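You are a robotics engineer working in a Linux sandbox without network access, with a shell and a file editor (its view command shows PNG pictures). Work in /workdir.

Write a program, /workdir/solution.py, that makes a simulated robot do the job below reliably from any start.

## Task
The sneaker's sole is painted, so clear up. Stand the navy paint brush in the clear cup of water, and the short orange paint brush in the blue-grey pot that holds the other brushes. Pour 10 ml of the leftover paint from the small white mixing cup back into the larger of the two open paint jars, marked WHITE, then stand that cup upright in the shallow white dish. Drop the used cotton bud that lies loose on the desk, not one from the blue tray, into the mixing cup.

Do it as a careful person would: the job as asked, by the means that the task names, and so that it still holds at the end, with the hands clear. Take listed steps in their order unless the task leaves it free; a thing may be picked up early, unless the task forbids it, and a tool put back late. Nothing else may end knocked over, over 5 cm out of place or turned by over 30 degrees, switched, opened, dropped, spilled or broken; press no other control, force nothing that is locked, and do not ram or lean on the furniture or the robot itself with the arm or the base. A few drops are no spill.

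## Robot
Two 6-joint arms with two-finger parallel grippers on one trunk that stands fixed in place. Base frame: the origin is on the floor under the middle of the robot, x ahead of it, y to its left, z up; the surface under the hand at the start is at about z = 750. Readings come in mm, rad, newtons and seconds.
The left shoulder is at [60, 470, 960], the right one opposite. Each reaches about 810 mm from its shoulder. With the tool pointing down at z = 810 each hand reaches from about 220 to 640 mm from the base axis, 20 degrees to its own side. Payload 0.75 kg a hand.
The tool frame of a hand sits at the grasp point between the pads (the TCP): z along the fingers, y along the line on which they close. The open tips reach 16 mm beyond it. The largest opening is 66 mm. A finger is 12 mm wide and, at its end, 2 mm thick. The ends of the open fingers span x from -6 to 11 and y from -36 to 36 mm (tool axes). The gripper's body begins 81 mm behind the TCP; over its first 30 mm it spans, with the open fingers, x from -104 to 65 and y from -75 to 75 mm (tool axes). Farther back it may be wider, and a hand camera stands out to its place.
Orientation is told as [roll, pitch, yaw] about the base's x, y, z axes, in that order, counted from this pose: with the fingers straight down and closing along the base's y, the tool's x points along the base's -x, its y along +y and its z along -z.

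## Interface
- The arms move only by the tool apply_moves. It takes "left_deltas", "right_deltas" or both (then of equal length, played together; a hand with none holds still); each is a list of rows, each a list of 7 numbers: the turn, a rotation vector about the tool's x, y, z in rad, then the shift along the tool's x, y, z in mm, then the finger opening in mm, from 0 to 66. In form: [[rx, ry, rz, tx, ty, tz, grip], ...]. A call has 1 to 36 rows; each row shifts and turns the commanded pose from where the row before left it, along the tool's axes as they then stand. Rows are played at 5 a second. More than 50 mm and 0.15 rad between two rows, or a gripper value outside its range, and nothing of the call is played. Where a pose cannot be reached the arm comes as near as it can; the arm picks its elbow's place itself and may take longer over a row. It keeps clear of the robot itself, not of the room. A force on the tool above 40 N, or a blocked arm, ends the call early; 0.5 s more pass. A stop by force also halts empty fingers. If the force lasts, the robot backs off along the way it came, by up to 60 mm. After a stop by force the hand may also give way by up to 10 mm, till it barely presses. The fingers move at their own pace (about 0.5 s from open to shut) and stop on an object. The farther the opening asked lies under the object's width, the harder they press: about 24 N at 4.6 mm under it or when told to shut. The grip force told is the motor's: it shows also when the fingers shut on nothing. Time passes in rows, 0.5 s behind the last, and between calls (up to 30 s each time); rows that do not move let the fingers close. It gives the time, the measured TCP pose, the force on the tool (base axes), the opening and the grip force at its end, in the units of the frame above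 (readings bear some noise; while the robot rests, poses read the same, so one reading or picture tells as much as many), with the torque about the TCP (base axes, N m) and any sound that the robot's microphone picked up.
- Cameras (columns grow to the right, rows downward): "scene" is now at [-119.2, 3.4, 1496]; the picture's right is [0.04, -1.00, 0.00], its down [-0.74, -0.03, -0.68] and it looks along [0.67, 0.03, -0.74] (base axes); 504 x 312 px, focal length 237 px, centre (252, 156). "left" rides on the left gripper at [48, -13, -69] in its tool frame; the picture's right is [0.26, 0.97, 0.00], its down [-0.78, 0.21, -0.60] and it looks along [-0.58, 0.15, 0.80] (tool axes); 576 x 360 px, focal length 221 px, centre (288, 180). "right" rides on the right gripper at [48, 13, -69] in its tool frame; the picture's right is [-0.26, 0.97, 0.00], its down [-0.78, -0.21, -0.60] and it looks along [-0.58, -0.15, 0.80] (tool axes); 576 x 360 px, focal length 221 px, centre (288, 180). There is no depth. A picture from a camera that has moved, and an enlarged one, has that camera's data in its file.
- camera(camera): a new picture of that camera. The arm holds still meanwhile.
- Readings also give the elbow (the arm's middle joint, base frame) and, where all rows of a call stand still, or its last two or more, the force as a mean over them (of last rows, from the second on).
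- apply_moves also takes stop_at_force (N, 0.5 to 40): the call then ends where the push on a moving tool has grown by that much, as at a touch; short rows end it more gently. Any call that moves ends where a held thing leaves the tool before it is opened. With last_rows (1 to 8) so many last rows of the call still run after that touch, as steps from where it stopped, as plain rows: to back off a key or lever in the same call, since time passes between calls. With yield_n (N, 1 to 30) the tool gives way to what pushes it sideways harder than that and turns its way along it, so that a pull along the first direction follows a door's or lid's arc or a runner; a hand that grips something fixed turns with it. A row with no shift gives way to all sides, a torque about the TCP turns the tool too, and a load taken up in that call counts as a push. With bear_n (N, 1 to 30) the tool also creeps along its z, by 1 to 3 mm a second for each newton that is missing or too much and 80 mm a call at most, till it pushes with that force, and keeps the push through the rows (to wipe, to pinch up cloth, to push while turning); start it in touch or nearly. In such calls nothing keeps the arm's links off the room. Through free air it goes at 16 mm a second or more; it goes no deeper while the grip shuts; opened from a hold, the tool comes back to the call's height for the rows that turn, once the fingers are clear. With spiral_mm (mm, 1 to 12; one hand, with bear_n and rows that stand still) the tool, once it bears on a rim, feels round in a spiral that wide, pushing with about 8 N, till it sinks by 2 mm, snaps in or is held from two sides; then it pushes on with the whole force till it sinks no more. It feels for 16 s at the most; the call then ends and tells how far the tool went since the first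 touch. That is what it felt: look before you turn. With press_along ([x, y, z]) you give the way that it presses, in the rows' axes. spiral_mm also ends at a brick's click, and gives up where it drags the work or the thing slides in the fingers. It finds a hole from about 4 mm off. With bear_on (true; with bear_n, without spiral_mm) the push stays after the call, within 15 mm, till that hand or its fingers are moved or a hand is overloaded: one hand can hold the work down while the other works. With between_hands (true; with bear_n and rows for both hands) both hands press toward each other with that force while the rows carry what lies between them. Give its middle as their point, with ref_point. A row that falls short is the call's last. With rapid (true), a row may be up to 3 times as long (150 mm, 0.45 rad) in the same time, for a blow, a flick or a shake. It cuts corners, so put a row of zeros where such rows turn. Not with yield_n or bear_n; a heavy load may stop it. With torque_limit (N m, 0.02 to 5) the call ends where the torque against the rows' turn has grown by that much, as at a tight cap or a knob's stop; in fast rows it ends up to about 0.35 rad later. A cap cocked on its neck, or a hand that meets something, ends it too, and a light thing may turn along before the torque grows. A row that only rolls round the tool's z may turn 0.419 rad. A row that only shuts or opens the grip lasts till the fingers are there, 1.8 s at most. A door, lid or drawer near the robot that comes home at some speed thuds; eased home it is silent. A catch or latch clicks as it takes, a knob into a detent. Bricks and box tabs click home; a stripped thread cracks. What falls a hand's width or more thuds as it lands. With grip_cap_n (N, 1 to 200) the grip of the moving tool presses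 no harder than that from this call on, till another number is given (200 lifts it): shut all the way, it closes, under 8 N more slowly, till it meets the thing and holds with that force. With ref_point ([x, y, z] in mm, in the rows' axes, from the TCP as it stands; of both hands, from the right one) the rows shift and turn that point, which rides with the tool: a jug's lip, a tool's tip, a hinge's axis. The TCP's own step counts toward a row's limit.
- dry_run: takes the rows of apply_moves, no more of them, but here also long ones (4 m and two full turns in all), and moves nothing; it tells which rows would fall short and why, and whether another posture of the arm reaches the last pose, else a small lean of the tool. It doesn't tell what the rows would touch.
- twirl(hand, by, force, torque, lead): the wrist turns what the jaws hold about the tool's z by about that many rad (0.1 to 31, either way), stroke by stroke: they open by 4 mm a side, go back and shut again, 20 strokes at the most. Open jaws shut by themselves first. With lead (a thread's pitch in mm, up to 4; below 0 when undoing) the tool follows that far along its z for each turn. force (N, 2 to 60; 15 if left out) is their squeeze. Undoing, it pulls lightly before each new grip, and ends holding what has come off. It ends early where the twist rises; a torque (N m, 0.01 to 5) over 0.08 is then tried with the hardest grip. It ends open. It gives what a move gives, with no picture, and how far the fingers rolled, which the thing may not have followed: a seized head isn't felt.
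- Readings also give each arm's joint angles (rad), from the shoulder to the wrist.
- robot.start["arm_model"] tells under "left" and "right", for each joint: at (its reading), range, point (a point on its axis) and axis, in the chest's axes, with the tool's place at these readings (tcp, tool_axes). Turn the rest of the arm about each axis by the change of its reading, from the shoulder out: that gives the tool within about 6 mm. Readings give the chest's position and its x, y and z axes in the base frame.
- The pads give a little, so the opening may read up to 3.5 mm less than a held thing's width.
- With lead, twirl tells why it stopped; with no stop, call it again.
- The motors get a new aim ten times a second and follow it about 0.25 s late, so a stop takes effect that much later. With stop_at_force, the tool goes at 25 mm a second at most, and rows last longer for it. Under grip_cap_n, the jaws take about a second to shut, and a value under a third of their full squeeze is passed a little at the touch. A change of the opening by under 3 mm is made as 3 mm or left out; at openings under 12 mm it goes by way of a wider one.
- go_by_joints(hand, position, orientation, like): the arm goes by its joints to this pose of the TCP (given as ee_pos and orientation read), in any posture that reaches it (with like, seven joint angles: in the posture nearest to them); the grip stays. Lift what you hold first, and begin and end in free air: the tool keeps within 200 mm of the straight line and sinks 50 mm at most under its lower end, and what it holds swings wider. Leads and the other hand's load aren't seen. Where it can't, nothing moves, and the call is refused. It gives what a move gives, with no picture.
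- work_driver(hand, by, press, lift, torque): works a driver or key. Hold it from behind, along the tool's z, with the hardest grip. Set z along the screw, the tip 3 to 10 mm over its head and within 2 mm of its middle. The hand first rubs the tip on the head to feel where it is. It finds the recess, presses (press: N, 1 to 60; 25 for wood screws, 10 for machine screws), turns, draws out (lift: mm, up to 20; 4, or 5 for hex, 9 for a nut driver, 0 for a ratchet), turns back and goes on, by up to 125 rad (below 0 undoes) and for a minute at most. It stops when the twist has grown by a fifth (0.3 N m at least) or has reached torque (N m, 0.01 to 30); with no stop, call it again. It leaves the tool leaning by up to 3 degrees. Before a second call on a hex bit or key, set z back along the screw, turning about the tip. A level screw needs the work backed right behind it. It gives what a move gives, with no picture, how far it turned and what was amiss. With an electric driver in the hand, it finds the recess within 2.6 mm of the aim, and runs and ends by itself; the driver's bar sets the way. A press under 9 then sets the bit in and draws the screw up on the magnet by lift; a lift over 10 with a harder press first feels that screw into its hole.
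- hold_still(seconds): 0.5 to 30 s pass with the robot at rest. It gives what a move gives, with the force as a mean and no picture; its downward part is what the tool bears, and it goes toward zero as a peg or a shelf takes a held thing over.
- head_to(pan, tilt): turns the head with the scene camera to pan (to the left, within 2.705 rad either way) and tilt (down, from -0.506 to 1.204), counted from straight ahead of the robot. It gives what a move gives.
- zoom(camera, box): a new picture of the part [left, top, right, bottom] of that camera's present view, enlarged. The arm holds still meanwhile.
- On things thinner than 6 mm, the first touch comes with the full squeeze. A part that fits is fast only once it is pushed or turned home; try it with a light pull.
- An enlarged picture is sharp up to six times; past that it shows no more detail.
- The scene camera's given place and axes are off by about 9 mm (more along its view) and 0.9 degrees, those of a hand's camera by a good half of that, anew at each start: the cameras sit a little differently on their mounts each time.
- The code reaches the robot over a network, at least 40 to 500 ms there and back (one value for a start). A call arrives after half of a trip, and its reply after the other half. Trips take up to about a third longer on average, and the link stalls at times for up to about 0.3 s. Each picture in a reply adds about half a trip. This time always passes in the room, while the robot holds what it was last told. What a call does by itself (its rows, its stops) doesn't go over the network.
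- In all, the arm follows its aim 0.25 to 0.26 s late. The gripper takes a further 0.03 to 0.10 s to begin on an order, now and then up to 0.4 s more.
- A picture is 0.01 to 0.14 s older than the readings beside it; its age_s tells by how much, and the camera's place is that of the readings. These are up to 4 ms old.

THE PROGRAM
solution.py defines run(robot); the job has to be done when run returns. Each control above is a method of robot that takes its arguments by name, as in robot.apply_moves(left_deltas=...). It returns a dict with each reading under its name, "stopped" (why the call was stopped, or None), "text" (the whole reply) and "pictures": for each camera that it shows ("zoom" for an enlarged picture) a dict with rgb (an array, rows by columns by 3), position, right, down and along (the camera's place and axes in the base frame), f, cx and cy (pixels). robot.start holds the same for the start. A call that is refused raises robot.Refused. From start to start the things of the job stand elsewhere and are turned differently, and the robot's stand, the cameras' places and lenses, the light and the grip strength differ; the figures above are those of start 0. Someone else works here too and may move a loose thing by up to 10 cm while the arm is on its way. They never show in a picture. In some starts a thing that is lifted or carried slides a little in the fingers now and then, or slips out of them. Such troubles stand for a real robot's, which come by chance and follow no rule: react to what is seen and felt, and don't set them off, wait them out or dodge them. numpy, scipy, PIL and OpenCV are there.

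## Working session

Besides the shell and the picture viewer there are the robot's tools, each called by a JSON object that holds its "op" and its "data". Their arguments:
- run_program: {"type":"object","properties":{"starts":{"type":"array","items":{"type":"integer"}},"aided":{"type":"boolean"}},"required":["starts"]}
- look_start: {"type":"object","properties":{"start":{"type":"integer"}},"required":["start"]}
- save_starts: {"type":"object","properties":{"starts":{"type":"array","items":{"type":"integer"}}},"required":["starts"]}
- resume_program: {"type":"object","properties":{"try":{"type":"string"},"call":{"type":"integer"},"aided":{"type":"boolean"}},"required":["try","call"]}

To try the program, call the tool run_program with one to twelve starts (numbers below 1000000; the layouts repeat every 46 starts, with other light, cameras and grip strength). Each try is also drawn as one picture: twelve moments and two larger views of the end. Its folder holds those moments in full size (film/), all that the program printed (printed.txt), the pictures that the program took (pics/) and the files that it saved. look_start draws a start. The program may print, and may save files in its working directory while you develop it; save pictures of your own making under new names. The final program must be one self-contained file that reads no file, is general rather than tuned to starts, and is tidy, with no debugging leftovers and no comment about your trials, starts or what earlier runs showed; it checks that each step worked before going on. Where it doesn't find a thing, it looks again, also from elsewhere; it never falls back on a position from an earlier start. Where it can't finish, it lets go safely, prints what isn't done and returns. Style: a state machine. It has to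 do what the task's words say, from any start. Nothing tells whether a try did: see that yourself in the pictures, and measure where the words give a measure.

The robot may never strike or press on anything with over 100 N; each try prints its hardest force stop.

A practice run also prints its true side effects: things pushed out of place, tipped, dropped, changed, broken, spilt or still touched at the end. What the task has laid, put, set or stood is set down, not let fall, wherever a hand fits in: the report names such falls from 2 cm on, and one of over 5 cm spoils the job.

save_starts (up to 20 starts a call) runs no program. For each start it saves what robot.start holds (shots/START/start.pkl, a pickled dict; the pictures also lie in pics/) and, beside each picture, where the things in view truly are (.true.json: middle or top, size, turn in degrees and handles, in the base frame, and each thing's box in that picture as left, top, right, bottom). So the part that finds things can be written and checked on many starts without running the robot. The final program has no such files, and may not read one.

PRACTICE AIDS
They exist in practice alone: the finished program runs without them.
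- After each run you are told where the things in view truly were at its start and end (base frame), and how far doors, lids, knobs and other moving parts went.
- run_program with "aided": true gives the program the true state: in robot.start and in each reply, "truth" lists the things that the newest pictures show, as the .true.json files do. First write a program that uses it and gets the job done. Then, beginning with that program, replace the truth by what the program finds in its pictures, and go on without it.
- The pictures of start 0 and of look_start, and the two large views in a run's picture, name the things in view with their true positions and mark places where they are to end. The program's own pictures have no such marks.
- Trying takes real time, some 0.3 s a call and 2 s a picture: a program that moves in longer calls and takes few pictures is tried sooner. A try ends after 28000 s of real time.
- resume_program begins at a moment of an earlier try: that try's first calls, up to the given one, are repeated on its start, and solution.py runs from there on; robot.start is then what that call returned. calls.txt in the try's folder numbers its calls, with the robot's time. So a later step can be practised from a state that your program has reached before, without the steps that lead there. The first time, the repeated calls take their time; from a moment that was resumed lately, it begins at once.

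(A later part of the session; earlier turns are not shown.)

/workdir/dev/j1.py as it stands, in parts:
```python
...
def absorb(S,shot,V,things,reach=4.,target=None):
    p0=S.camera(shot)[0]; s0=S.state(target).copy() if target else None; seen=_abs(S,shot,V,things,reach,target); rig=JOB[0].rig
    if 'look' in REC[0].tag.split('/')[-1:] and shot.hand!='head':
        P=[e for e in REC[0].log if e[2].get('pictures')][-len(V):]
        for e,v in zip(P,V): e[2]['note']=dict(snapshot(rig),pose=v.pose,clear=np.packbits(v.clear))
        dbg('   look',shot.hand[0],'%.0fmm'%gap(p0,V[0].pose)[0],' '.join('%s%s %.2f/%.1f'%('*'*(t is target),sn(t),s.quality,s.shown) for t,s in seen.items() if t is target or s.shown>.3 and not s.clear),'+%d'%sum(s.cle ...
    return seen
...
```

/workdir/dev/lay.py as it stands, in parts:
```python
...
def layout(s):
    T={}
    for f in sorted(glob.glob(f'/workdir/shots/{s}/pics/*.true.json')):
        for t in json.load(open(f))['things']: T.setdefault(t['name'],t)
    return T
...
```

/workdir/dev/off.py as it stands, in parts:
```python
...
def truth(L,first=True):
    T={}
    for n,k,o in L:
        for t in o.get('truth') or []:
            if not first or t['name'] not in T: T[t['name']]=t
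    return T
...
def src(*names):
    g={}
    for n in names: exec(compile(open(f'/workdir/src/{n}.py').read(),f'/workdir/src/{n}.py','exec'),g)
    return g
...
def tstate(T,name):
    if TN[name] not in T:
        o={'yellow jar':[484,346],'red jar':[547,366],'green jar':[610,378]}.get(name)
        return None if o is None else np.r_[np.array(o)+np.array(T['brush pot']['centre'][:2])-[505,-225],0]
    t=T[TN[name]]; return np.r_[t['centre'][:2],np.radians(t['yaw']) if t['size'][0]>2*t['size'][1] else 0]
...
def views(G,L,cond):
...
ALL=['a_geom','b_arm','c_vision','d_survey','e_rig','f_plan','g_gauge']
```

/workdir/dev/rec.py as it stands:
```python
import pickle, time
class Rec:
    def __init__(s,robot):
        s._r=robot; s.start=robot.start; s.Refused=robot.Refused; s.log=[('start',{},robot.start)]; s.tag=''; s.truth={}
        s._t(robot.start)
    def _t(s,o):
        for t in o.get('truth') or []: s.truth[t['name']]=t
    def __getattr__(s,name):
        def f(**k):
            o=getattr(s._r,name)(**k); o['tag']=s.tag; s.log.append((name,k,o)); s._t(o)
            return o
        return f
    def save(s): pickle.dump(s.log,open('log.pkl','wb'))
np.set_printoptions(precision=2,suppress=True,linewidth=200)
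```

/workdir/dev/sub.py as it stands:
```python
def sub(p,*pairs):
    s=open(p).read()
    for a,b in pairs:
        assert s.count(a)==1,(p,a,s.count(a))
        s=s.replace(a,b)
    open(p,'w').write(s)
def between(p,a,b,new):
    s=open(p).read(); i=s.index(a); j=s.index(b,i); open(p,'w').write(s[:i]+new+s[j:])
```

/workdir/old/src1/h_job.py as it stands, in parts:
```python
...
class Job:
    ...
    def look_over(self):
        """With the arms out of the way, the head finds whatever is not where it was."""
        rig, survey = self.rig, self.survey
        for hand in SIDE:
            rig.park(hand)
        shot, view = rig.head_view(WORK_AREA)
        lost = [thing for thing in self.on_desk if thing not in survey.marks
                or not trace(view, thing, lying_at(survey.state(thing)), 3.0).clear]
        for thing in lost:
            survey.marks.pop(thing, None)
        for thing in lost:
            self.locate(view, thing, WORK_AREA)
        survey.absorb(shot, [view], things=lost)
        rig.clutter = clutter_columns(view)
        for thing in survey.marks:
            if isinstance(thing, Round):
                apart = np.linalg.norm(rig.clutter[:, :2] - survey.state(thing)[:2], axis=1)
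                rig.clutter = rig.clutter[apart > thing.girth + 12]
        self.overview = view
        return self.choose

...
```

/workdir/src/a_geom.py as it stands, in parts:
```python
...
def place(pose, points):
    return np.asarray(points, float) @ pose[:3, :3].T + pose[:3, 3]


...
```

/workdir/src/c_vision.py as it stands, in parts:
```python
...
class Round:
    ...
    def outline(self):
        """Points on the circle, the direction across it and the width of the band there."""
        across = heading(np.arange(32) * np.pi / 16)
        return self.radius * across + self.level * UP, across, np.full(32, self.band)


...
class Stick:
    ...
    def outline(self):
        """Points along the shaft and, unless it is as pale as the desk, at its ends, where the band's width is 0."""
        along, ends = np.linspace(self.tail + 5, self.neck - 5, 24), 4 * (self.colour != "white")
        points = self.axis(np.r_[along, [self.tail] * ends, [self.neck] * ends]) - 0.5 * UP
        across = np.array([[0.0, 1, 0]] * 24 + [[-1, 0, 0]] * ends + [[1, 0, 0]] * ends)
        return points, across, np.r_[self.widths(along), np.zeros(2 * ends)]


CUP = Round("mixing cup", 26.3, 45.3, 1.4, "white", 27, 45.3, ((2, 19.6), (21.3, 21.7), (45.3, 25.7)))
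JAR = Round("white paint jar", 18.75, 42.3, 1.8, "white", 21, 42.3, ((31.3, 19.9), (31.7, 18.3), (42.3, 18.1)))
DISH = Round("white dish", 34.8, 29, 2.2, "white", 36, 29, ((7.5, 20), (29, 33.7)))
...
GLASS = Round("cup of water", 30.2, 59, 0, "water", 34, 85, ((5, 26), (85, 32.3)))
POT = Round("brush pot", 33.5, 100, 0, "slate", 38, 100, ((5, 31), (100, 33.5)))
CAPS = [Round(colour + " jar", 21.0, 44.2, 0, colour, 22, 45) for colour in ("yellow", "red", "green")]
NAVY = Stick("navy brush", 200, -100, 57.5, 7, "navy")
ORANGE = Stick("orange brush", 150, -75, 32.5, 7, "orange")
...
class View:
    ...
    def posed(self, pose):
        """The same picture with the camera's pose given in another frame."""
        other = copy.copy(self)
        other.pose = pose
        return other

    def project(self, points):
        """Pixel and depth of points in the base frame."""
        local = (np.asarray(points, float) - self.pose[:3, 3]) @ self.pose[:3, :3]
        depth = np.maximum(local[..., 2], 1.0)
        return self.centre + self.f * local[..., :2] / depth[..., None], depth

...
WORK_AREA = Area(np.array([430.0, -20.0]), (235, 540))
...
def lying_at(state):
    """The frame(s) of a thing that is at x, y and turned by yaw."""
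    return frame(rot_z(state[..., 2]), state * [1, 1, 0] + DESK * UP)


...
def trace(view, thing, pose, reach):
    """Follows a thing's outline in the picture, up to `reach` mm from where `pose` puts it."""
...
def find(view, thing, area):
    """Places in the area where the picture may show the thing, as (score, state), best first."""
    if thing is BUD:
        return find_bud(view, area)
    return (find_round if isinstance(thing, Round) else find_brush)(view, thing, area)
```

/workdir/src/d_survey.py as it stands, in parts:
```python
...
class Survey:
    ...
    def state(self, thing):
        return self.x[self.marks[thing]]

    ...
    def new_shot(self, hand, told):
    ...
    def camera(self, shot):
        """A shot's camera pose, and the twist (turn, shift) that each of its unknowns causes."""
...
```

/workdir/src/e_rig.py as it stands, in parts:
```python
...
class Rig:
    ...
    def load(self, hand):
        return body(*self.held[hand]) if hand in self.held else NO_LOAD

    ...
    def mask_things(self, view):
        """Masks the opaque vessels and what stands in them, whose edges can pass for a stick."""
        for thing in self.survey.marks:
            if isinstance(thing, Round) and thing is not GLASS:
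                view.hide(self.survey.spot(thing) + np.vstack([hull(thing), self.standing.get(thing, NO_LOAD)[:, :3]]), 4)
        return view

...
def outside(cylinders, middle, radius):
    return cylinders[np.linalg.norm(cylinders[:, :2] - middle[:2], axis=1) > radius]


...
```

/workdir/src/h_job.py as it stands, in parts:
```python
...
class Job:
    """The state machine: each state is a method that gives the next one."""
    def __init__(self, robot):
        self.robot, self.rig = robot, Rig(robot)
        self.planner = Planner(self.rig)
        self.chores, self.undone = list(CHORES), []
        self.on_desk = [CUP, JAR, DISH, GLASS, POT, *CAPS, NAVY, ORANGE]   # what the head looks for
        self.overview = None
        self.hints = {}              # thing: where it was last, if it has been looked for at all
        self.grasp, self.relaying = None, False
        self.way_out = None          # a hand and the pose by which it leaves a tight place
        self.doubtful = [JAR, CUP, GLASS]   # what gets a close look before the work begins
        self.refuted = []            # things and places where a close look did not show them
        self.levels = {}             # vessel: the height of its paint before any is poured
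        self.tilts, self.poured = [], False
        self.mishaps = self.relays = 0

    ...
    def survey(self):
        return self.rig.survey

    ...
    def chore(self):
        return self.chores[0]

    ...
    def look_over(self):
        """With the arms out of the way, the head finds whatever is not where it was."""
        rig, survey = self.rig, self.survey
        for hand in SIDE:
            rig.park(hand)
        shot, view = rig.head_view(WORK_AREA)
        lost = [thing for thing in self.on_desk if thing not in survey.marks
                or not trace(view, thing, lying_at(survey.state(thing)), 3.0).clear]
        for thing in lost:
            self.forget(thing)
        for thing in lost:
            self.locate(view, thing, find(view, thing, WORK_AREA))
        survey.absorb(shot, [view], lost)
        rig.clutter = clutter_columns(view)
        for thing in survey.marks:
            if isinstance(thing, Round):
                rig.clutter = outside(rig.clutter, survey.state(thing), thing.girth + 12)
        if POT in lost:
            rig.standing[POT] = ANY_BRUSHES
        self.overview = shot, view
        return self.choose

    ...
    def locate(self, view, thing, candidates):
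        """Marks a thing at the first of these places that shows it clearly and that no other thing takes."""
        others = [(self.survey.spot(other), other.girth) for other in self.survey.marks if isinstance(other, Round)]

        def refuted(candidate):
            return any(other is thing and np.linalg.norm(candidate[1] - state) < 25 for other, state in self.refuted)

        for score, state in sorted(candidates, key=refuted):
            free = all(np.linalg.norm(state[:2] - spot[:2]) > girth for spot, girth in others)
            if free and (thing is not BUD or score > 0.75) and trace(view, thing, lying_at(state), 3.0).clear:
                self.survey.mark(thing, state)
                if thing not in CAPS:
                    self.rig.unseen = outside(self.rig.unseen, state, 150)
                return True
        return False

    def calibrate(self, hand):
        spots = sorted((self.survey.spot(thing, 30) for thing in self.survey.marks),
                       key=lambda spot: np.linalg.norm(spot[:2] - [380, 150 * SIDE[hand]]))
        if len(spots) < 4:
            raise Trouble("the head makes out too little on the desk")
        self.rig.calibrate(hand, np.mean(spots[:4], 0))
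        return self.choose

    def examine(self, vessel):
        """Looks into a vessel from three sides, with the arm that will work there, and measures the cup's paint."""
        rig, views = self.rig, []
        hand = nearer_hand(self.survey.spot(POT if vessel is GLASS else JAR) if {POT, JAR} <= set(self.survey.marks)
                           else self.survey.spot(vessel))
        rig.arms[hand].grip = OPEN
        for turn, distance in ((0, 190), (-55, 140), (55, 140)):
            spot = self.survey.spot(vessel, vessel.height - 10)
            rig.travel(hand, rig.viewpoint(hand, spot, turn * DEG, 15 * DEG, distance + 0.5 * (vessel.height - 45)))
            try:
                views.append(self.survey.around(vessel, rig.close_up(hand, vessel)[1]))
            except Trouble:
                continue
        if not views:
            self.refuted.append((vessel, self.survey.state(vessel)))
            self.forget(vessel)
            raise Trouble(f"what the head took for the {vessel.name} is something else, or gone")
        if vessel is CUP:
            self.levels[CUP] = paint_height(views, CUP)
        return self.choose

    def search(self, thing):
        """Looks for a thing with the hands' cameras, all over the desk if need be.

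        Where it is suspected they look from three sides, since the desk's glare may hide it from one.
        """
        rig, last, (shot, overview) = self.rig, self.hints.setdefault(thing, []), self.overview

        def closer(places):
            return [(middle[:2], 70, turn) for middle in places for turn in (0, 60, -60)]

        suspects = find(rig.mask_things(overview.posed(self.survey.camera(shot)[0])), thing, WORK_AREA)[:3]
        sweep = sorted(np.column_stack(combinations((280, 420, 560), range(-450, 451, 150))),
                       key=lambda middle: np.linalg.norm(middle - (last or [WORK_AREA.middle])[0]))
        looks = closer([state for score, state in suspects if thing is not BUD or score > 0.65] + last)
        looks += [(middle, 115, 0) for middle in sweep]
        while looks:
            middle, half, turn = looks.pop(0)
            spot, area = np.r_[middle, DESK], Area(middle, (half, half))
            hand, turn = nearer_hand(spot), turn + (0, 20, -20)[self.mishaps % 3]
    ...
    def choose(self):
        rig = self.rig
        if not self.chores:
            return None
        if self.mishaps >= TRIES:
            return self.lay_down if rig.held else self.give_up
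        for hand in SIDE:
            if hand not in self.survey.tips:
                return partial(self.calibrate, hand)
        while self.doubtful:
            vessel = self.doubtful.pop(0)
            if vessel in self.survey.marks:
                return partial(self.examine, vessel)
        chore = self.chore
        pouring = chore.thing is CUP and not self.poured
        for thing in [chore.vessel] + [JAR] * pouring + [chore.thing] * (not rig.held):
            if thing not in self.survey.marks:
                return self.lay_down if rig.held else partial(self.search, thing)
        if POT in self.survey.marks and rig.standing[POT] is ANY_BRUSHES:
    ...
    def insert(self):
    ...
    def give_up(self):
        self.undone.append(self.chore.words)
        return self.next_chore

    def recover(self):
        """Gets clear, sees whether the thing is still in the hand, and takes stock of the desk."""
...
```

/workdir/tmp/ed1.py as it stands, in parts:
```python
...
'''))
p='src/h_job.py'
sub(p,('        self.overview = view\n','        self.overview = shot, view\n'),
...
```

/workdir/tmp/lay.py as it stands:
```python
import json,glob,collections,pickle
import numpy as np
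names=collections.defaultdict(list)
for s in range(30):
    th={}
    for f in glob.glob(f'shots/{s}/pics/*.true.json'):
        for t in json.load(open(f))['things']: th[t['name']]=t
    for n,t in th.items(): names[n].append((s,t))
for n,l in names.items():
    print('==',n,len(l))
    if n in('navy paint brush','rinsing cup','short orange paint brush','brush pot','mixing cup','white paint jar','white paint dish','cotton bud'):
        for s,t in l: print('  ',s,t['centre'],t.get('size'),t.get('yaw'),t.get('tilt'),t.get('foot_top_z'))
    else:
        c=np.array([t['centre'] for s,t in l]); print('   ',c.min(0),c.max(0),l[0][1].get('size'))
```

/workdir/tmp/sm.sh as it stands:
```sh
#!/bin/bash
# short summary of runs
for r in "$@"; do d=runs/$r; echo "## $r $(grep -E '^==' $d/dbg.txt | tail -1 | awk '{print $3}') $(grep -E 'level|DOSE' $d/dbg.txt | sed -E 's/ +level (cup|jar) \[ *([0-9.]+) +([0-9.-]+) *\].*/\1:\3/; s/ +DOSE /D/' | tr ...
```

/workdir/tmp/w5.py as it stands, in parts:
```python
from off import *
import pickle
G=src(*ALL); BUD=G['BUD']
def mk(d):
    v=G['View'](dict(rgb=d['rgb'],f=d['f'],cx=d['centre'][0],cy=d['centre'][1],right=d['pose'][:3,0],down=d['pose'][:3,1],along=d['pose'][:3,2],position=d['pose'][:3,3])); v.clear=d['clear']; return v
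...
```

```bash
cd /workdir && N=3 tmp/sm.sh 022_start{19,20,21,23,24}; head -32 runs/022_start22/dbg.txt | cut -c1-170; grep -n -A12 "== pick:cup" runs/022_start22/dbg.txt | head -30 | cut -c1-170; cat > tmp/w1.py <<'E'
from off import *
G=src(*ALL)
L=load('022_start22')
V=views(G,L,lambda tag,n,k: 'head' in tag)
cv2.imwrite('tmp/a.png',V[0].rgb[:500,300:1300,::-1])
E
./py tmp/w1.py
```

```text
## 022_start19 t=533 cup:21.8 jar:28.2 jar:37.0 D9.9     tilts [71.45]
  pick:bud t=412 call 237   !! Trouble('the cotton bud is not in the hand')
## 022_start20 t=590 cup:21.5 jar:28.8 jar:36.8 D8.9 jar:38.9 D11.1     tilts [72.38 75.19]
## 022_start21 t=469 cup:21.1 jar:28.9 jar:37.2 D9.2 jar:37.6 D9.6     tilts [73.62 75.67]
  pick:orange t=200 call 127   !! Trouble('the orange brush does not show where it was')
## 022_start23 t=519 cup:21.7 jar:28.7 jar:36.4 D8.6 jar:38.0 D10.3     tilts [71.76 75.34]
## 022_start24 t=460 cup:21.2 jar:28.5 jar:36.7 D9.2 jar:37.4 D9.9     tilts [73.31 75.43]
== wake:navy t=0 call 1
== look_over:navy t=4 call 5
   cup [-9 -5] jar [-11  -7] dish [ 137 -447] water MISSING pot [-18   4] navy [-10   1] orange [-10   3]
== calibrate:navy t=4 call 11 left
== calibrate:navy t=48 call 29 right
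== examine:navy t=74 call 43 white paint jar
   look l 7mm *jar 1.00/1.0 dish 0.41/1.0 +1 [2.6 2.8]
   look l 3mm *jar 0.99/1.0 +2 [ 0.6 -0.5]
   look l 1mm *jar 1.00/1.0 +0 [0.2 0.1]
== examine:navy t=96 call 57 mixing cup
   look l 2mm *cup 0.96/1.0 +3 [0.4 1.2]
   look l 1mm *cup 0.99/1.0 +0 [0.  0.7]
   look l 0mm *cup 0.97/1.0 +2 [0.  0.6]
   level cup [ 0 20.3 ]
== search:navy t=114 call 69 cup of water
   look r 4mm  +5 
   look r 8mm  +3 
   look r 4mm  +1 
   look r 3mm dish 0.53/1.0 +5 
   look l 5mm  +4 
   look r 0mm dish 0.46/1.0 +0 
   look r 2mm  +5 
   look l 2mm dish 0.26/0.4 +2 
   look l 1mm dish 0.24/1.0 +1 
   look r 1mm  +1 
   look r 3mm dish 0.23/1.0 +1 
   look r 1mm dish 0.32/1.0 +2 
   look l 4mm  +4 
   look l 2mm  +3 
   look l 0mm  +3 
   look r 0mm  +0 
   look r 0mm  +0 
95:== pick:cup t=459 call 337
96-   look l 1mm *cup 0.99/1.0 +0 [0.1 0. ]
97-   shut: width 50.2 force [-0.5 -0.5  0. ] toe z 24.1
98-   hold1 0.60 [ 0.  -0.5  0.2] [-3.4  0.  -1.1] width 50.2 tilt 0.3 ('true', [-1.0, -4.0, -3.0])
99-== lay_down:cup t=484 call 353
100-   look l 0mm dish 0.39/0.7 +0 
101-== look_over:cup t=498 call 361
102-   jar [ 2 -5] dish [ 148 -449] water [-39   0] pot [-4 -8] navy [-3 -6] cup [-1 -8]
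103-   grasp left relay tilt 28 bank 0 skew 77 1
104:== pick:cup t=504 call 369
105-   look l 0mm dish 0.41/0.8 *cup 0.96/1.0 +0 [1.1 2.7]
106-   shut: width 50.4 force [ 1.7 -2.8  4. ] toe z 25.0
107-   hold1 0.53 [ 0.5 -1.1 -0.3] [-3.   0.3  0. ] width 50.4 tilt 1.1 ('true', [2.0, 0.0, -4.0])
108-== lay_down:cup t=524 call 379
109-   look l 0mm dish 0.48/0.8 +0 
110-== look_over:cup t=534 call 386
111-   jar [ 2 -5] dish [ 148 -449] water [-39   0] pot [-4 -8] navy [-3 -6] cup [-2 -3]
112-   !! Trouble('no hand can take the mixing cup where it has to go')
113-== recover:cup t=540 call 394
114-== look_over:cup t=540 call 394
115-   jar [ 2 -5] dish [ 148 -449] water [-39   0] pot [-4 -8] navy [-3 -6] cup [-2 -3]
116-   !! Trouble('no hand can take the mixing cup where it has to go')
```

View /workdir/tmp/a.png

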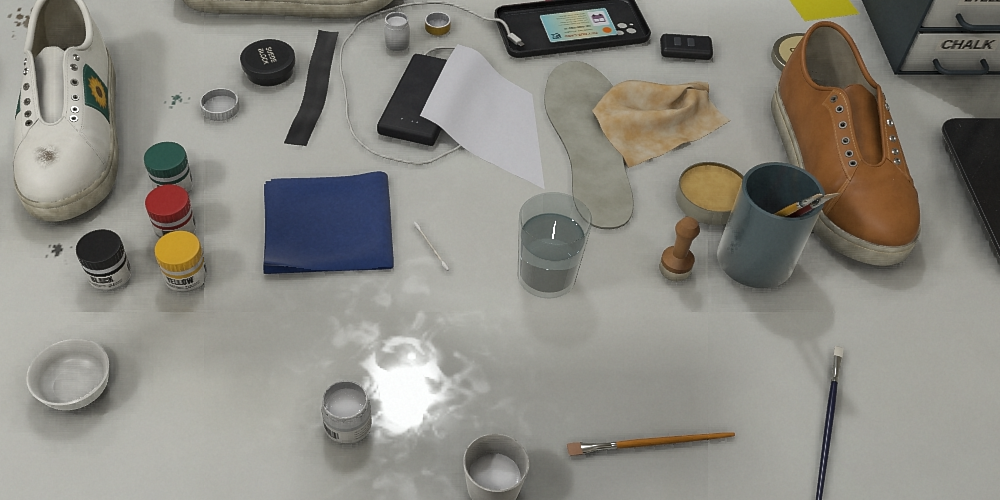

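```bash
cd /workdir && cat > tmp/w11.py <<'E'
from off import *
import os,pickle
from lay import layout
G=src(*ALL)
p='tmp/heads.pkl'; H=pickle.load(open(p,'rb')) if os.path.exists(p) else {}
for r in sorted(os.listdir('runs')):
    if int(r[:3])<13 or r in H or not os.path.exists(f'runs/{r}/log.pkl'): continue
    s=int(r.split('start')[1])
    if s in [h['s'] for h in H.values()]: continue
    L=load(r); V=views(G,L[:14],lambda tag,n,k:'head' in tag)
    if not V: continue
    v=V[0]; T=truth(L) or layout(s%46)
    H[r]=dict(s=s,rgb=v.rgb,f=v.f,centre=v.centre,pose=v.pose,clear=v.clear,T=T)
pickle.dump(H,open(p,'wb')); print(len(H))
E
./py tmp/w11.py; cat > tmp/w12.py <<'E'
from off import *
import pickle,sys
sys.path.insert(0,'tmp')
from w5 import mk
G=src(*ALL); globals().update(G)
H=pickle.load(open('tmp/heads.pkl','rb'))
for r,d in H.items():
    v=mk(d); o=r[4:].ljust(8)
    for th in (CUP,JAR,DISH,GLASS,POT):
        t=tstate(d['T'],th.name); F=[(c,s,trace(v,th,lying_at(s),3.).quality) for c,s in find(v,th,WORK_AREA)[:4]]
        tr=[f for f in F if np.linalg.norm(f[1]-t)<25]; fa=[f for f in F if np.linalg.norm(f[1]-t)>=25]
        who=lambda s:min(((np.linalg.norm(tstate(d['T'],x.name)[:2]-s[:2]),x.name.split()[-1][:3]) for x in (CUP,JAR,DISH,GLASS,POT)))
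        o+=' | '+('%.2f/%.2f'%(tr[0][0],tr[0][2]) if tr else 'none     ')+(' %.2f/%.2f%s'%(fa[0][0],fa[0][2],who(fa[0][1])[1] if who(fa[0][1])[0]<45 else '   ') if fa and (not tr or fa[0][0]>tr[0][0]-.3) else ' '*13)
    print(o)
E
./py tmp/w12.py
```

```text
25
start0   | 0.67/0.97 0.63/0.56    | 1.08/0.97 0.96/0.52cup | 0.67/0.96 0.60/0.59dis | 0.76/1.00              | 0.66/0.95             
start1   | 0.71/0.97 0.63/0.54dis | 1.02/0.98 0.89/0.32dis | 0.82/0.99 0.52/0.82wat | 0.77/1.00              | 0.65/0.95             
start3   | 0.71/0.94 0.59/0.49dis | 1.08/0.97 0.95/0.50cup | 0.78/0.96              | 0.71/1.00              | 0.57/0.92 0.30/0.39   
start2   | 0.70/0.91 0.57/0.66dis | 1.07/0.99              | 0.77/0.97 0.53/0.81wat | 0.74/1.00              | 0.57/0.96 0.30/0.39   
start4   | 0.75/0.93 0.56/0.45dis | 1.02/0.97 0.98/0.51cup | 0.74/0.97 0.49/0.85wat | 0.73/0.99              | 0.58/0.96             
start5   | 0.75/0.99 0.57/0.57dis | 1.18/0.98 0.92/0.53cup | 0.74/0.96 0.51/0.66wat | 0.78/1.00              | 0.67/0.96             
start6   | 0.77/0.94 0.63/0.44dis | 1.16/1.00 0.87/0.38cup | 0.74/0.95 0.49/0.77wat | 0.79/0.99              | 0.67/0.92             
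start12  | 0.79/0.98 0.60/0.44dis | 1.20/0.96              | 0.81/0.97              | 0.72/1.00              | 0.57/0.95 0.27/0.48   
start7   | 0.67/0.98 0.65/0.54    | 1.04/0.92 0.89/0.54cup | 0.79/0.98 0.55/0.82wat | 0.77/1.00              | 0.67/0.94             
start8   | 0.79/0.97 0.60/0.58    | 1.05/0.99 0.80/0.62cup | 0.76/0.96 0.56/0.83wat | 0.76/0.99              | 0.64/0.95             
start9   | 0.75/0.97 0.62/0.53dis | 1.17/1.00 1.01/0.76cup | 0.75/0.99 0.53/0.94    | 0.59/1.00 0.31/0.62    | none      0.52/0.94pot
start10  | 0.73/0.94 0.64/0.63dis | 1.15/0.99 1.02/0.51cup | 0.80/0.99 0.53/0.83wat | 0.70/1.00              | 0.66/0.95 0.36/0.57   
start11  | 0.78/0.85 0.54/0.57dis | 1.15/1.00 0.93/0.40cup | 0.76/0.94 0.55/0.77wat | 0.72/0.99              | 0.66/0.95             
start13  | 0.69/0.98 0.65/0.62dis | 0.86/0.98 0.85/0.58cup | 0.65/0.98 0.52/0.23dis | 0.69/1.00 0.44/0.68    | 0.67/0.95             
start14  | 0.72/0.93 0.58/0.58    | 1.00/0.92 0.95/0.43cup | 0.79/0.96 0.59/0.57dis | 0.78/1.00              | 0.65/0.92             
start15  | 0.84/0.81 0.60/0.56dis | 1.21/0.97 1.00/0.65cup | 0.75/0.99 0.60/0.91    | 0.36/0.74 0.54/0.99wat | none      0.44/0.68pot
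start16  | 0.73/0.90 0.61/0.57dis | 1.12/0.92              | 0.73/0.95 0.49/0.67wat | 0.71/0.99              | 0.66/0.93             
start17  | 0.78/0.92 0.56/0.60dis | 1.06/1.00 0.85/0.49cup | 0.77/0.98 0.52/0.44dis | 0.76/0.99              | 0.68/0.94             
start18  | 0.72/0.94 0.56/0.51dis | 1.14/0.99 1.02/0.59cup | 0.76/0.93              | 0.69/0.99 0.43/0.68    | 0.67/0.92             
start19  | 0.75/0.97 0.55/0.54dis | 1.13/0.99 0.85/0.49cup | 0.73/0.95 0.54/0.89wat | 0.70/0.99              | 0.62/0.92             
start20  | 0.78/0.96 0.62/0.54dis | 1.20/0.98              | 0.76/0.97 0.67/0.84    | 0.58/0.95 0.40/0.70pot | none      0.44/0.75pot
start21  | 0.77/0.96 0.57/0.59dis | 1.14/1.00              | 0.78/0.99              | 0.34/0.71 0.67/1.00wat | none      0.55/0.96pot
start22  | 0.56/0.93 0.65/0.60    | 1.06/0.99 0.81/1.00    | none      0.63/0.65dis | 0.60/0.99 0.40/0.68    | none      0.60/0.90pot
start23  | 0.73/0.85 0.61/0.47    | 0.98/0.97 0.79/1.00    | 0.77/0.96 0.54/0.79wat | 0.73/0.99              | 0.64/0.93 0.36/0.58   
start24  | 0.86/0.94 0.57/0.40dis | 1.18/1.00              | 0.76/0.97              | 0.62/0.99 0.33/0.76wat | 0.58/0.95             
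```

```bash
cd /workdir && ./py tmp/td.py 022_start{19,20,21,22,23,24} 021_start{13,14,15,16,17} | grep -E " bud " | cut -c1-230; cat tmp/td.py
```

```text
19 244 bud t10 b-10 y2 z1.8(6) 0.3(7) 0.3(9) 0.1(12) 0.3(6) W15.6 z0.6 y1 0.6(8) 0.6(9) 0.5(10) 0.5(8) W0.0 z4.8 y-1 W0.0 z4.7 y-0 | up W0.0  y2
19 279 bud t-10 b10 y-1 z2.4(5) 1.7(4) 0.1(5) -1.1(7) -1.2(11) -1.1(5) W12.3 z-0.9 y-2 -1.1(4) -1.4(7) -1.5(10) -1.4(4) W4.2 z-0.5 y-0 W4.2 z-0.5 y0 | up W4.4  y-0
20 267 bud t30 b-0 y6 z5.5(5) 3.8(5) 3.0(5) 0.7(8) 0.7(9) 0.6(13) 0.5(7) W4.2 z0.7 y4 W3.6 z0.7 y4 | up W3.6  y4
21 272 bud t40 b0 y1 z8.1(7) 4.5(6) 2.7(6) 1.8(6) 0.6(8) 0.6(10) 0.7(11) 0.6(14) 0.4(6) W4.4 z0.6 y2 W3.7 z0.6 y2 | up W3.7  y2
22 585 bud t29 b-10 y7 z2.1(6) 2.3(5) -0.1(6) -0.1(6) -0.0(8) -0.1(12) -0.1(4) W15.2 z0.1 y8 0.0(5) 0.0(6) 0.0(9) 0.0(4) W0.0 z4.2 y7 W0.0 z4.1 y7 | up W0.0  y14
22 623 bud t-29 b10 y-6 z2.5(5) 1.0(5) -0.6(5) -2.0(6) -2.1(9) -2.1(11) -2.2(7) W13.6 z-2.0 y-5 -2.0(6) -2.0(8) -2.1(10) -2.1(14) -2.1(5) W4.8 z-2.0 y-6 W3.8 z-1.4 y-5 | up W3.8  y-6
23 263 bud t40 b0 y2 z6.3(6) 4.0(5) 2.3(6) 2.0(5) -0.6(6) -0.8(7) -0.7(10) -0.8(10) -1.0(4) W4.3 z-0.9 y3 W3.6 z-0.9 y3 | up W3.6  y2
24 264 bud t39 b0 y-9 z2.3(7) 2.3(9) 2.2(12) 2.2(13) 2.2(7) W4.2 z2.6 y-9 W3.6 z2.3 y-9 | up W3.6  y-9
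13 286 bud t-30 b10 y-3 z9.3(6) 8.6(6) 5.3(7) 4.6(6) 2.5(5) -0.1(5) -2.3(6) -3.1(6) -4.4(7) -4.4(8) -4.6(9) -4.7(12) -4.6(5) W15.6 z-3.5 y-2 -3.6(6) -3.9(5) -4.4(7) -4.4(10) -4.4(5) W4.0 z-3.7 y2 W4.0 z-3.6 y2 | up W4.2  y2
14 289 bud t30 b1 y-9 z12.0(5) 8.6(5) 6.4(6) 3.4(5) 3.1(4) 1.4(6) 0.4(10) 0.7(8) 0.6(11) 0.7(4) W4.3 z1.6 y-4 W3.6 z1.6 y-4 | up W3.6  y-4
15 238 bud t45 b0 y2 z2.8(3) 1.7(3) 1.3(5) 0.7(8) 0.6(10) 0.5(6) W4.3 z1.8 y2 W3.5 z1.7 y2 | up W3.5  y3
16 293 bud t40 b-1 y-0 z10.4(6) 8.3(5) 6.5(5) 5.6(6) 1.9(7) -0.4(7) -0.4(8) -0.4(9) -0.5(10) -0.4(13) -0.4(5) W9.6 z-0.7 y-2 W4.0 z-0.0 y-4 | up W3.7  y-3
17 265 bud t10 b-1 y-2 z0.8(4) -0.2(4) -0.2(6) -0.1(8) -0.2(12) -0.1(5) W4.3 z-0.0 y1 W3.6 z-0.1 y1 | up W3.6  y1
# every stick grasp: steps of the touch, closing, and the stick's true place in the tool frame
from off import *
G=src(*ALL); globals().update(G)
for run in sys.argv[1:]:
    L=load(run); off={}; o_=''
    for i,(n,k,o) in enumerate(L):
        h='left' if 'left_deltas' in k else 'right'; tag=o.get('tag','')
        if n=='apply_moves' and tag.startswith('pick') and 'cup' not in tag and ('touch' in tag or o_):
            def T(o): return forward(h,readq(G,o,h)+off[h])
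            def toe(o): return place(T(o),[[x,y*(o[h+'_grip_width']/2+2),16] for x in(-5.5,8.3) for y in(-1,1)])[:,2].min()-750
            def st(o):
                t=[t for t in o.get('truth',[]) if {'nav':'navy','ora':'orange','bud':'cotton bud'}[tag[5:8]] in t['name']]
                if not t: return ''
                a=np.linalg.inv(T(o)); c=place(a,t[0]['centre']); d=a[:3,:3]@heading(np.radians(t[0]['yaw'])); s=(np.array([1.4,0,16])-c)@d
                return 'y%.0f' %(c+s*d)[1]
            if not o_: a=T(last); o_='%s %d %s t%.0f b%.0f %s z%.1f(%.0f)'%(run[-2:],i,tag[5:8],np.degrees(np.arcsin(-a[2,0])),np.degrees(np.arcsin(a[2,1])),st(last),toe(last),last[h+'_contact_force'][2])
            if 'touch' in tag: o_+=' %.1f(%.0f)'%(toe(o),o[h+'_contact_force'][2])
            elif 'set_grip' in tag and not o['stopped']: o_+=' W%.1f z%.1f %s'%(o[h+'_grip_width'],toe(o),st(o))
            else: print(o_,'| up W%.1f'%o[h+'_grip_width'],'STOP'*bool(o['stopped']),st(o)); o_=''
        if 'left_ee_pos' in o: last=o
        if 'note' in o and 'tools' in o['note']:
            for hh in SIDE: off[hh]=inverse(hh,o['note']['tools'][hh])-readq(G,last,hh)
```

```bash
cd /workdir && ./py - <<'E'
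from sub import *
sub('src/h_job.py',
('self.on_desk = [CUP, JAR, DISH, GLASS, POT, *CAPS, NAVY, ORANGE]','self.on_desk = [*CAPS, POT, GLASS, NAVY, ORANGE, CUP, JAR, DISH]'),
('self.doubtful = [JAR, CUP, GLASS]   # what gets a close look before the work begins','self.doubtful = []           # vessels that have been found but not yet looked into'),
('''        for thing in lost:
            self.locate(view, thing, find(view, thing, WORK_AREA))
        survey.absorb(shot, [view], lost)
''','''        for pale in (False, True):   # the coloured things first correct the camera's pose
            for thing in lost:
                if (thing.colour == "white") == pale:
                    self.locate(view, thing, find(view, thing, WORK_AREA))
            survey.absorb(shot, [view], lost)
'''),
('self.overview = shot, view','self.overview = view'),
('''                    self.rig.unseen = outside(self.rig.unseen, state, 150)
''','''                    self.rig.unseen = outside(self.rig.unseen, state, 150)
                if thing in (GLASS, CUP, JAR, DISH) and thing not in self.doubtful:
                    self.doubtful.append(thing)
'''),
('''        self.rig.calibrate(hand, np.mean(spots[:4], 0))
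        return self.choose''','''        self.rig.calibrate(hand, np.mean(spots[:4], 0))
        return self.look_over'''),
('''        if vessel is CUP:
            self.levels''','''        if vessel is CUP and not self.tilts:
            self.levels'''),
('rig, last, (shot, overview) = self.rig, self.hints.setdefault(thing, []), self.overview','rig, last = self.rig, self.hints.setdefault(thing, [])'),
('rig.mask_things(overview.posed(self.survey.camera(shot)[0]))','rig.mask_things(self.overview)'),
('''        while self.doubtful:
            vessel = self.doubtful.pop(0)''','''        while self.doubtful and not rig.held:
            vessel = self.doubtful.pop()'''),
('''        self.undone.append(self.chore.words)
        return self.next_chore''','''        self.undone.append(self.chore.words)
        if self.chore.thing is CUP:   # the bud must not end in paint that is still to go back
            self.undone.append(self.chores.pop().words)
        return self.next_chore'''))
E
cat > tmp/w13.py <<'E'
from off import *
import pickle,sys
sys.path.insert(0,'tmp')
from w5 import mk
G=src(*ALL,'h_job'); globals().update(G)
H=pickle.load(open('tmp/heads.pkl','rb'))
class R: start=pickle.load(open('/workdir/shots/0/start.pkl','rb'))
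for r,d in H.items():
    if len(sys.argv)>1 and r[4:] not in sys.argv[1:]: continue
    v=mk(d); j=Job(R()); j.rig.park=lambda h:None
    j.rig.head_view=lambda a:(j.survey.new_shot('head',v.pose),v)
    j.look_over(); S=j.survey
    E={t.name:(S.state(t)-tstate(d['T'],t.name))[:2] if t in S.marks else None for t in j.on_desk if t not in CAPS}
    m=np.median([e for e in E.values() if e is not None],0)
    print(r[4:],m.round(),[n for n,e in E.items() if e is None or np.linalg.norm(e-m)>20],[t.name for t in CAPS if t not in S.marks],'q',' '.join('%.2f'%trace(v,t,lying_at(S.state(t)),3.).quality for t in (CUP,JAR,DISH) if t in S.marks))
E
./py tmp/w13.py
```

```text
start0 [ 1. -8.] [] [] q 0.98 0.97 0.96
start1 [-2.  3.] [] [] q 0.97 0.99 0.99
start3 [-1. -0.] [] [] q 0.95 0.95 0.96
start2 [-7. -1.] [] [] q 0.93 0.99 0.97
start4 [  4. -11.] [] [] q 0.93 0.97 0.97
start5 [2. 2.] [] [] q 0.99 0.98 0.96
start6 [9. 9.] [] [] q 0.95 1.00 0.95
start12 [-1. -5.] [] [] q 0.98 0.96 0.97
start7 [-3.  8.] [] [] q 0.98 0.93 0.98
start8 [ -9. -14.] [] [] q 0.98 0.99 0.97
start9 [3. 8.] [] [] q 0.99 1.00 0.99
start10 [-1.  3.] [] [] q 0.96 1.00 0.99
start11 [2. 2.] [] [] q 0.85 1.00 0.94
start13 [ -4. -13.] [] [] q 0.98 0.99 0.98
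start14 [-11.  -5.] [] [] q 0.91 0.93 0.95
start15 [10. -2.] ['brush pot'] [] q 0.98 0.97 0.99
start16 [1. 6.] [] [] q 0.89 0.90 0.95
start17 [-5.  9.] [] [] q 0.94 1.00 0.98
start18 [-11.  -4.] [] [] q 0.95 0.99 0.93
start19 [-2. -2.] [] [] q 0.97 0.99 0.95
start20 [ 5. -4.] [] ['green jar'] q 0.96 0.99 0.97
start21 [15. -1.] [] [] q 0.98 1.00 0.99
start22 [-4. -3.] [] [] q 0.96 0.99 0.95
start23 [ 1. 13.] [] [] q 0.83 0.97 0.96
start24 [10.  1.] [] [] q 0.96 1.00 0.98
```

```bash
cd /workdir && grep -A1 "== look_over" runs/021_start15/dbg.txt | head -6; grep -A3 "== search" runs/021_start15/dbg.txt | head -8; cat > tmp/w14.py <<'E'
from off import *
import pickle,sys
sys.path.insert(0,'tmp')
from w5 import mk
G=src(*ALL); globals().update(G)
H=pickle.load(open('tmp/heads.pkl','rb'))
print([(r[9:],int(d['f']),d['rgb'].shape[:2]) for r,d in H.items()])
d=H['021_start15']; v=mk(d); im=v.rgb.copy()
for th in (POT,GLASS,CUP):
  for c,s in find(v,th,WORK_AREA)[:1]:
    for u in v.project(place(lying_at(s),th.outline()[0]))[0]: cv2.circle(im,tuple(np.int_(u)),1,(255,0,0),-1)
cv2.imwrite('tmp/a.png',im[:,500:1400,::-1])
E
./py tmp/w14.py
```

```text
== look_over:navy t=4 call 5
   cup [10  1] jar [10  3] dish [6 2] water [15 -2] pot MISSING navy [11 -2] orange [12 -1]
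--
== look_over:orange t=254 call 116
   cup [1 1] jar [ 1 -1] dish [2 1] water [-1 -1] pot [-4 -1] orange [0 0]
--
== search:navy t=164 call 77 cotton bud
   buds 0.82[566.  21.] 0.74[ 514. -380.] 0.66[350.  48.] 0.60[395.  -3.] 0.58[310.   7.] 0.57[ 537. -307.] 0.56[ 657. -156.] 0.54[ 507. -213.] 0.52[ 510. -177.] 0.52[315.  50.] 0.50[385.  55.]
   look l 2mm  +1 
   buds 0.86[566.  23.]
[('0', 948, (624, 1512)), ('1', 1001, (624, 1512)), ('3', 974, (624, 1512)), ('2', 826, (624, 1512)), ('4', 958, (624, 1512)), ('5', 978, (624, 1512)), ('6', 952, (624, 1512)), ('12', 955, (624, 1512)), ('7', 828, (624, 1512)), ('8', 869, (624, 1512)), ('9', 926, (624, 1512)), ('10', 932, (624, 1512)), ('11', 1026, (624, 1512)), ('13', 805, (624, 1512)), ('14', 936, (624, 1512)), ('15', 935, (624, 1512)), ('16', 1016, (624, 1512)), ('17', 949, (624, 1512)), ('18', 816, (624, 1512)), ('19', 854, (624, 1512)), ('20', 777, (624, 1512)), ('21', 998, (624, 1512)), ('22', 978, (624, 1512)), ('23', 958, (624, 1512)), ('24', 928, (624, 1512))]
```

View /workdir/tmp/a.png

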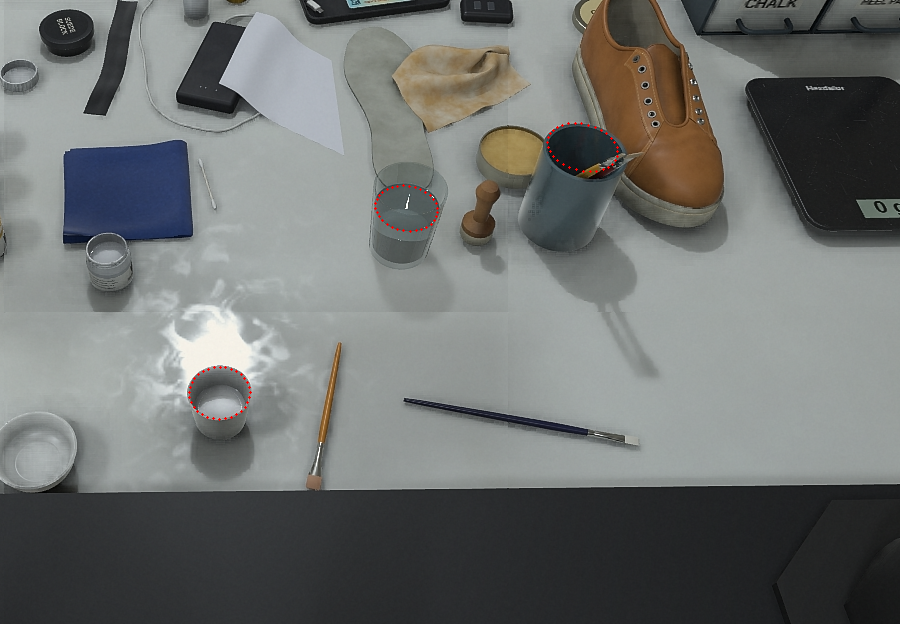

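```bash
cd /workdir && ./py - <<'E'
from sub import *
sub('src/h_job.py',
('''        for pale in (False, True):   # the coloured things first correct the camera's pose
            for thing in lost:
                if (thing.colour == "white") == pale:
''','''        for pale in (False, True, False):   # what is found corrects the camera's pose for the next round
            for thing in lost:
                if (thing.colour == "white") == pale and thing not in survey.marks:
'''),('trace(view, thing, lying_at(state), 3.0).clear:\n                self.survey.mark','trace(view, thing, lying_at(state), 4.0).clear:\n                self.survey.mark'))
E
./py tmp/w13.py | awk '{print $1,$4,$5,$6,$7}' | tr '\n' ';'; ./mk dev/rec.py dev/j1.py; python -c "import ast;ast.parse(open('solution.py').read())"
```

```text
start0 -8.] [] [] q;start1 [] [] q 0.97;start3 [] [] q 0.95;start2 [] [] q 0.93;start4 -11.] [] [] q;start5 [] [] q 0.99;start6 [] [] q 0.95;start12 [] [] q 0.98;start7 [] [] q 0.98;start8 [] [] q 0.98;start9 [] [] q 0.99;start10 [] [] q 0.96;start11 [] [] q 0.85;start13 -13.] [] [] q;start14 [] [] q 0.91;start15 -1.] [] [] q;start16 [] [] q 0.89;start17 [] [] q 0.94;start18 [] [] q 0.95;start19 [] [] q 0.97;start20 -4.] [] ['green jar'];start21 [] [] q 0.98;start22 [] [] q 0.96;start23 12.] [] [] q;start24 [] [] q 0.91;
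```

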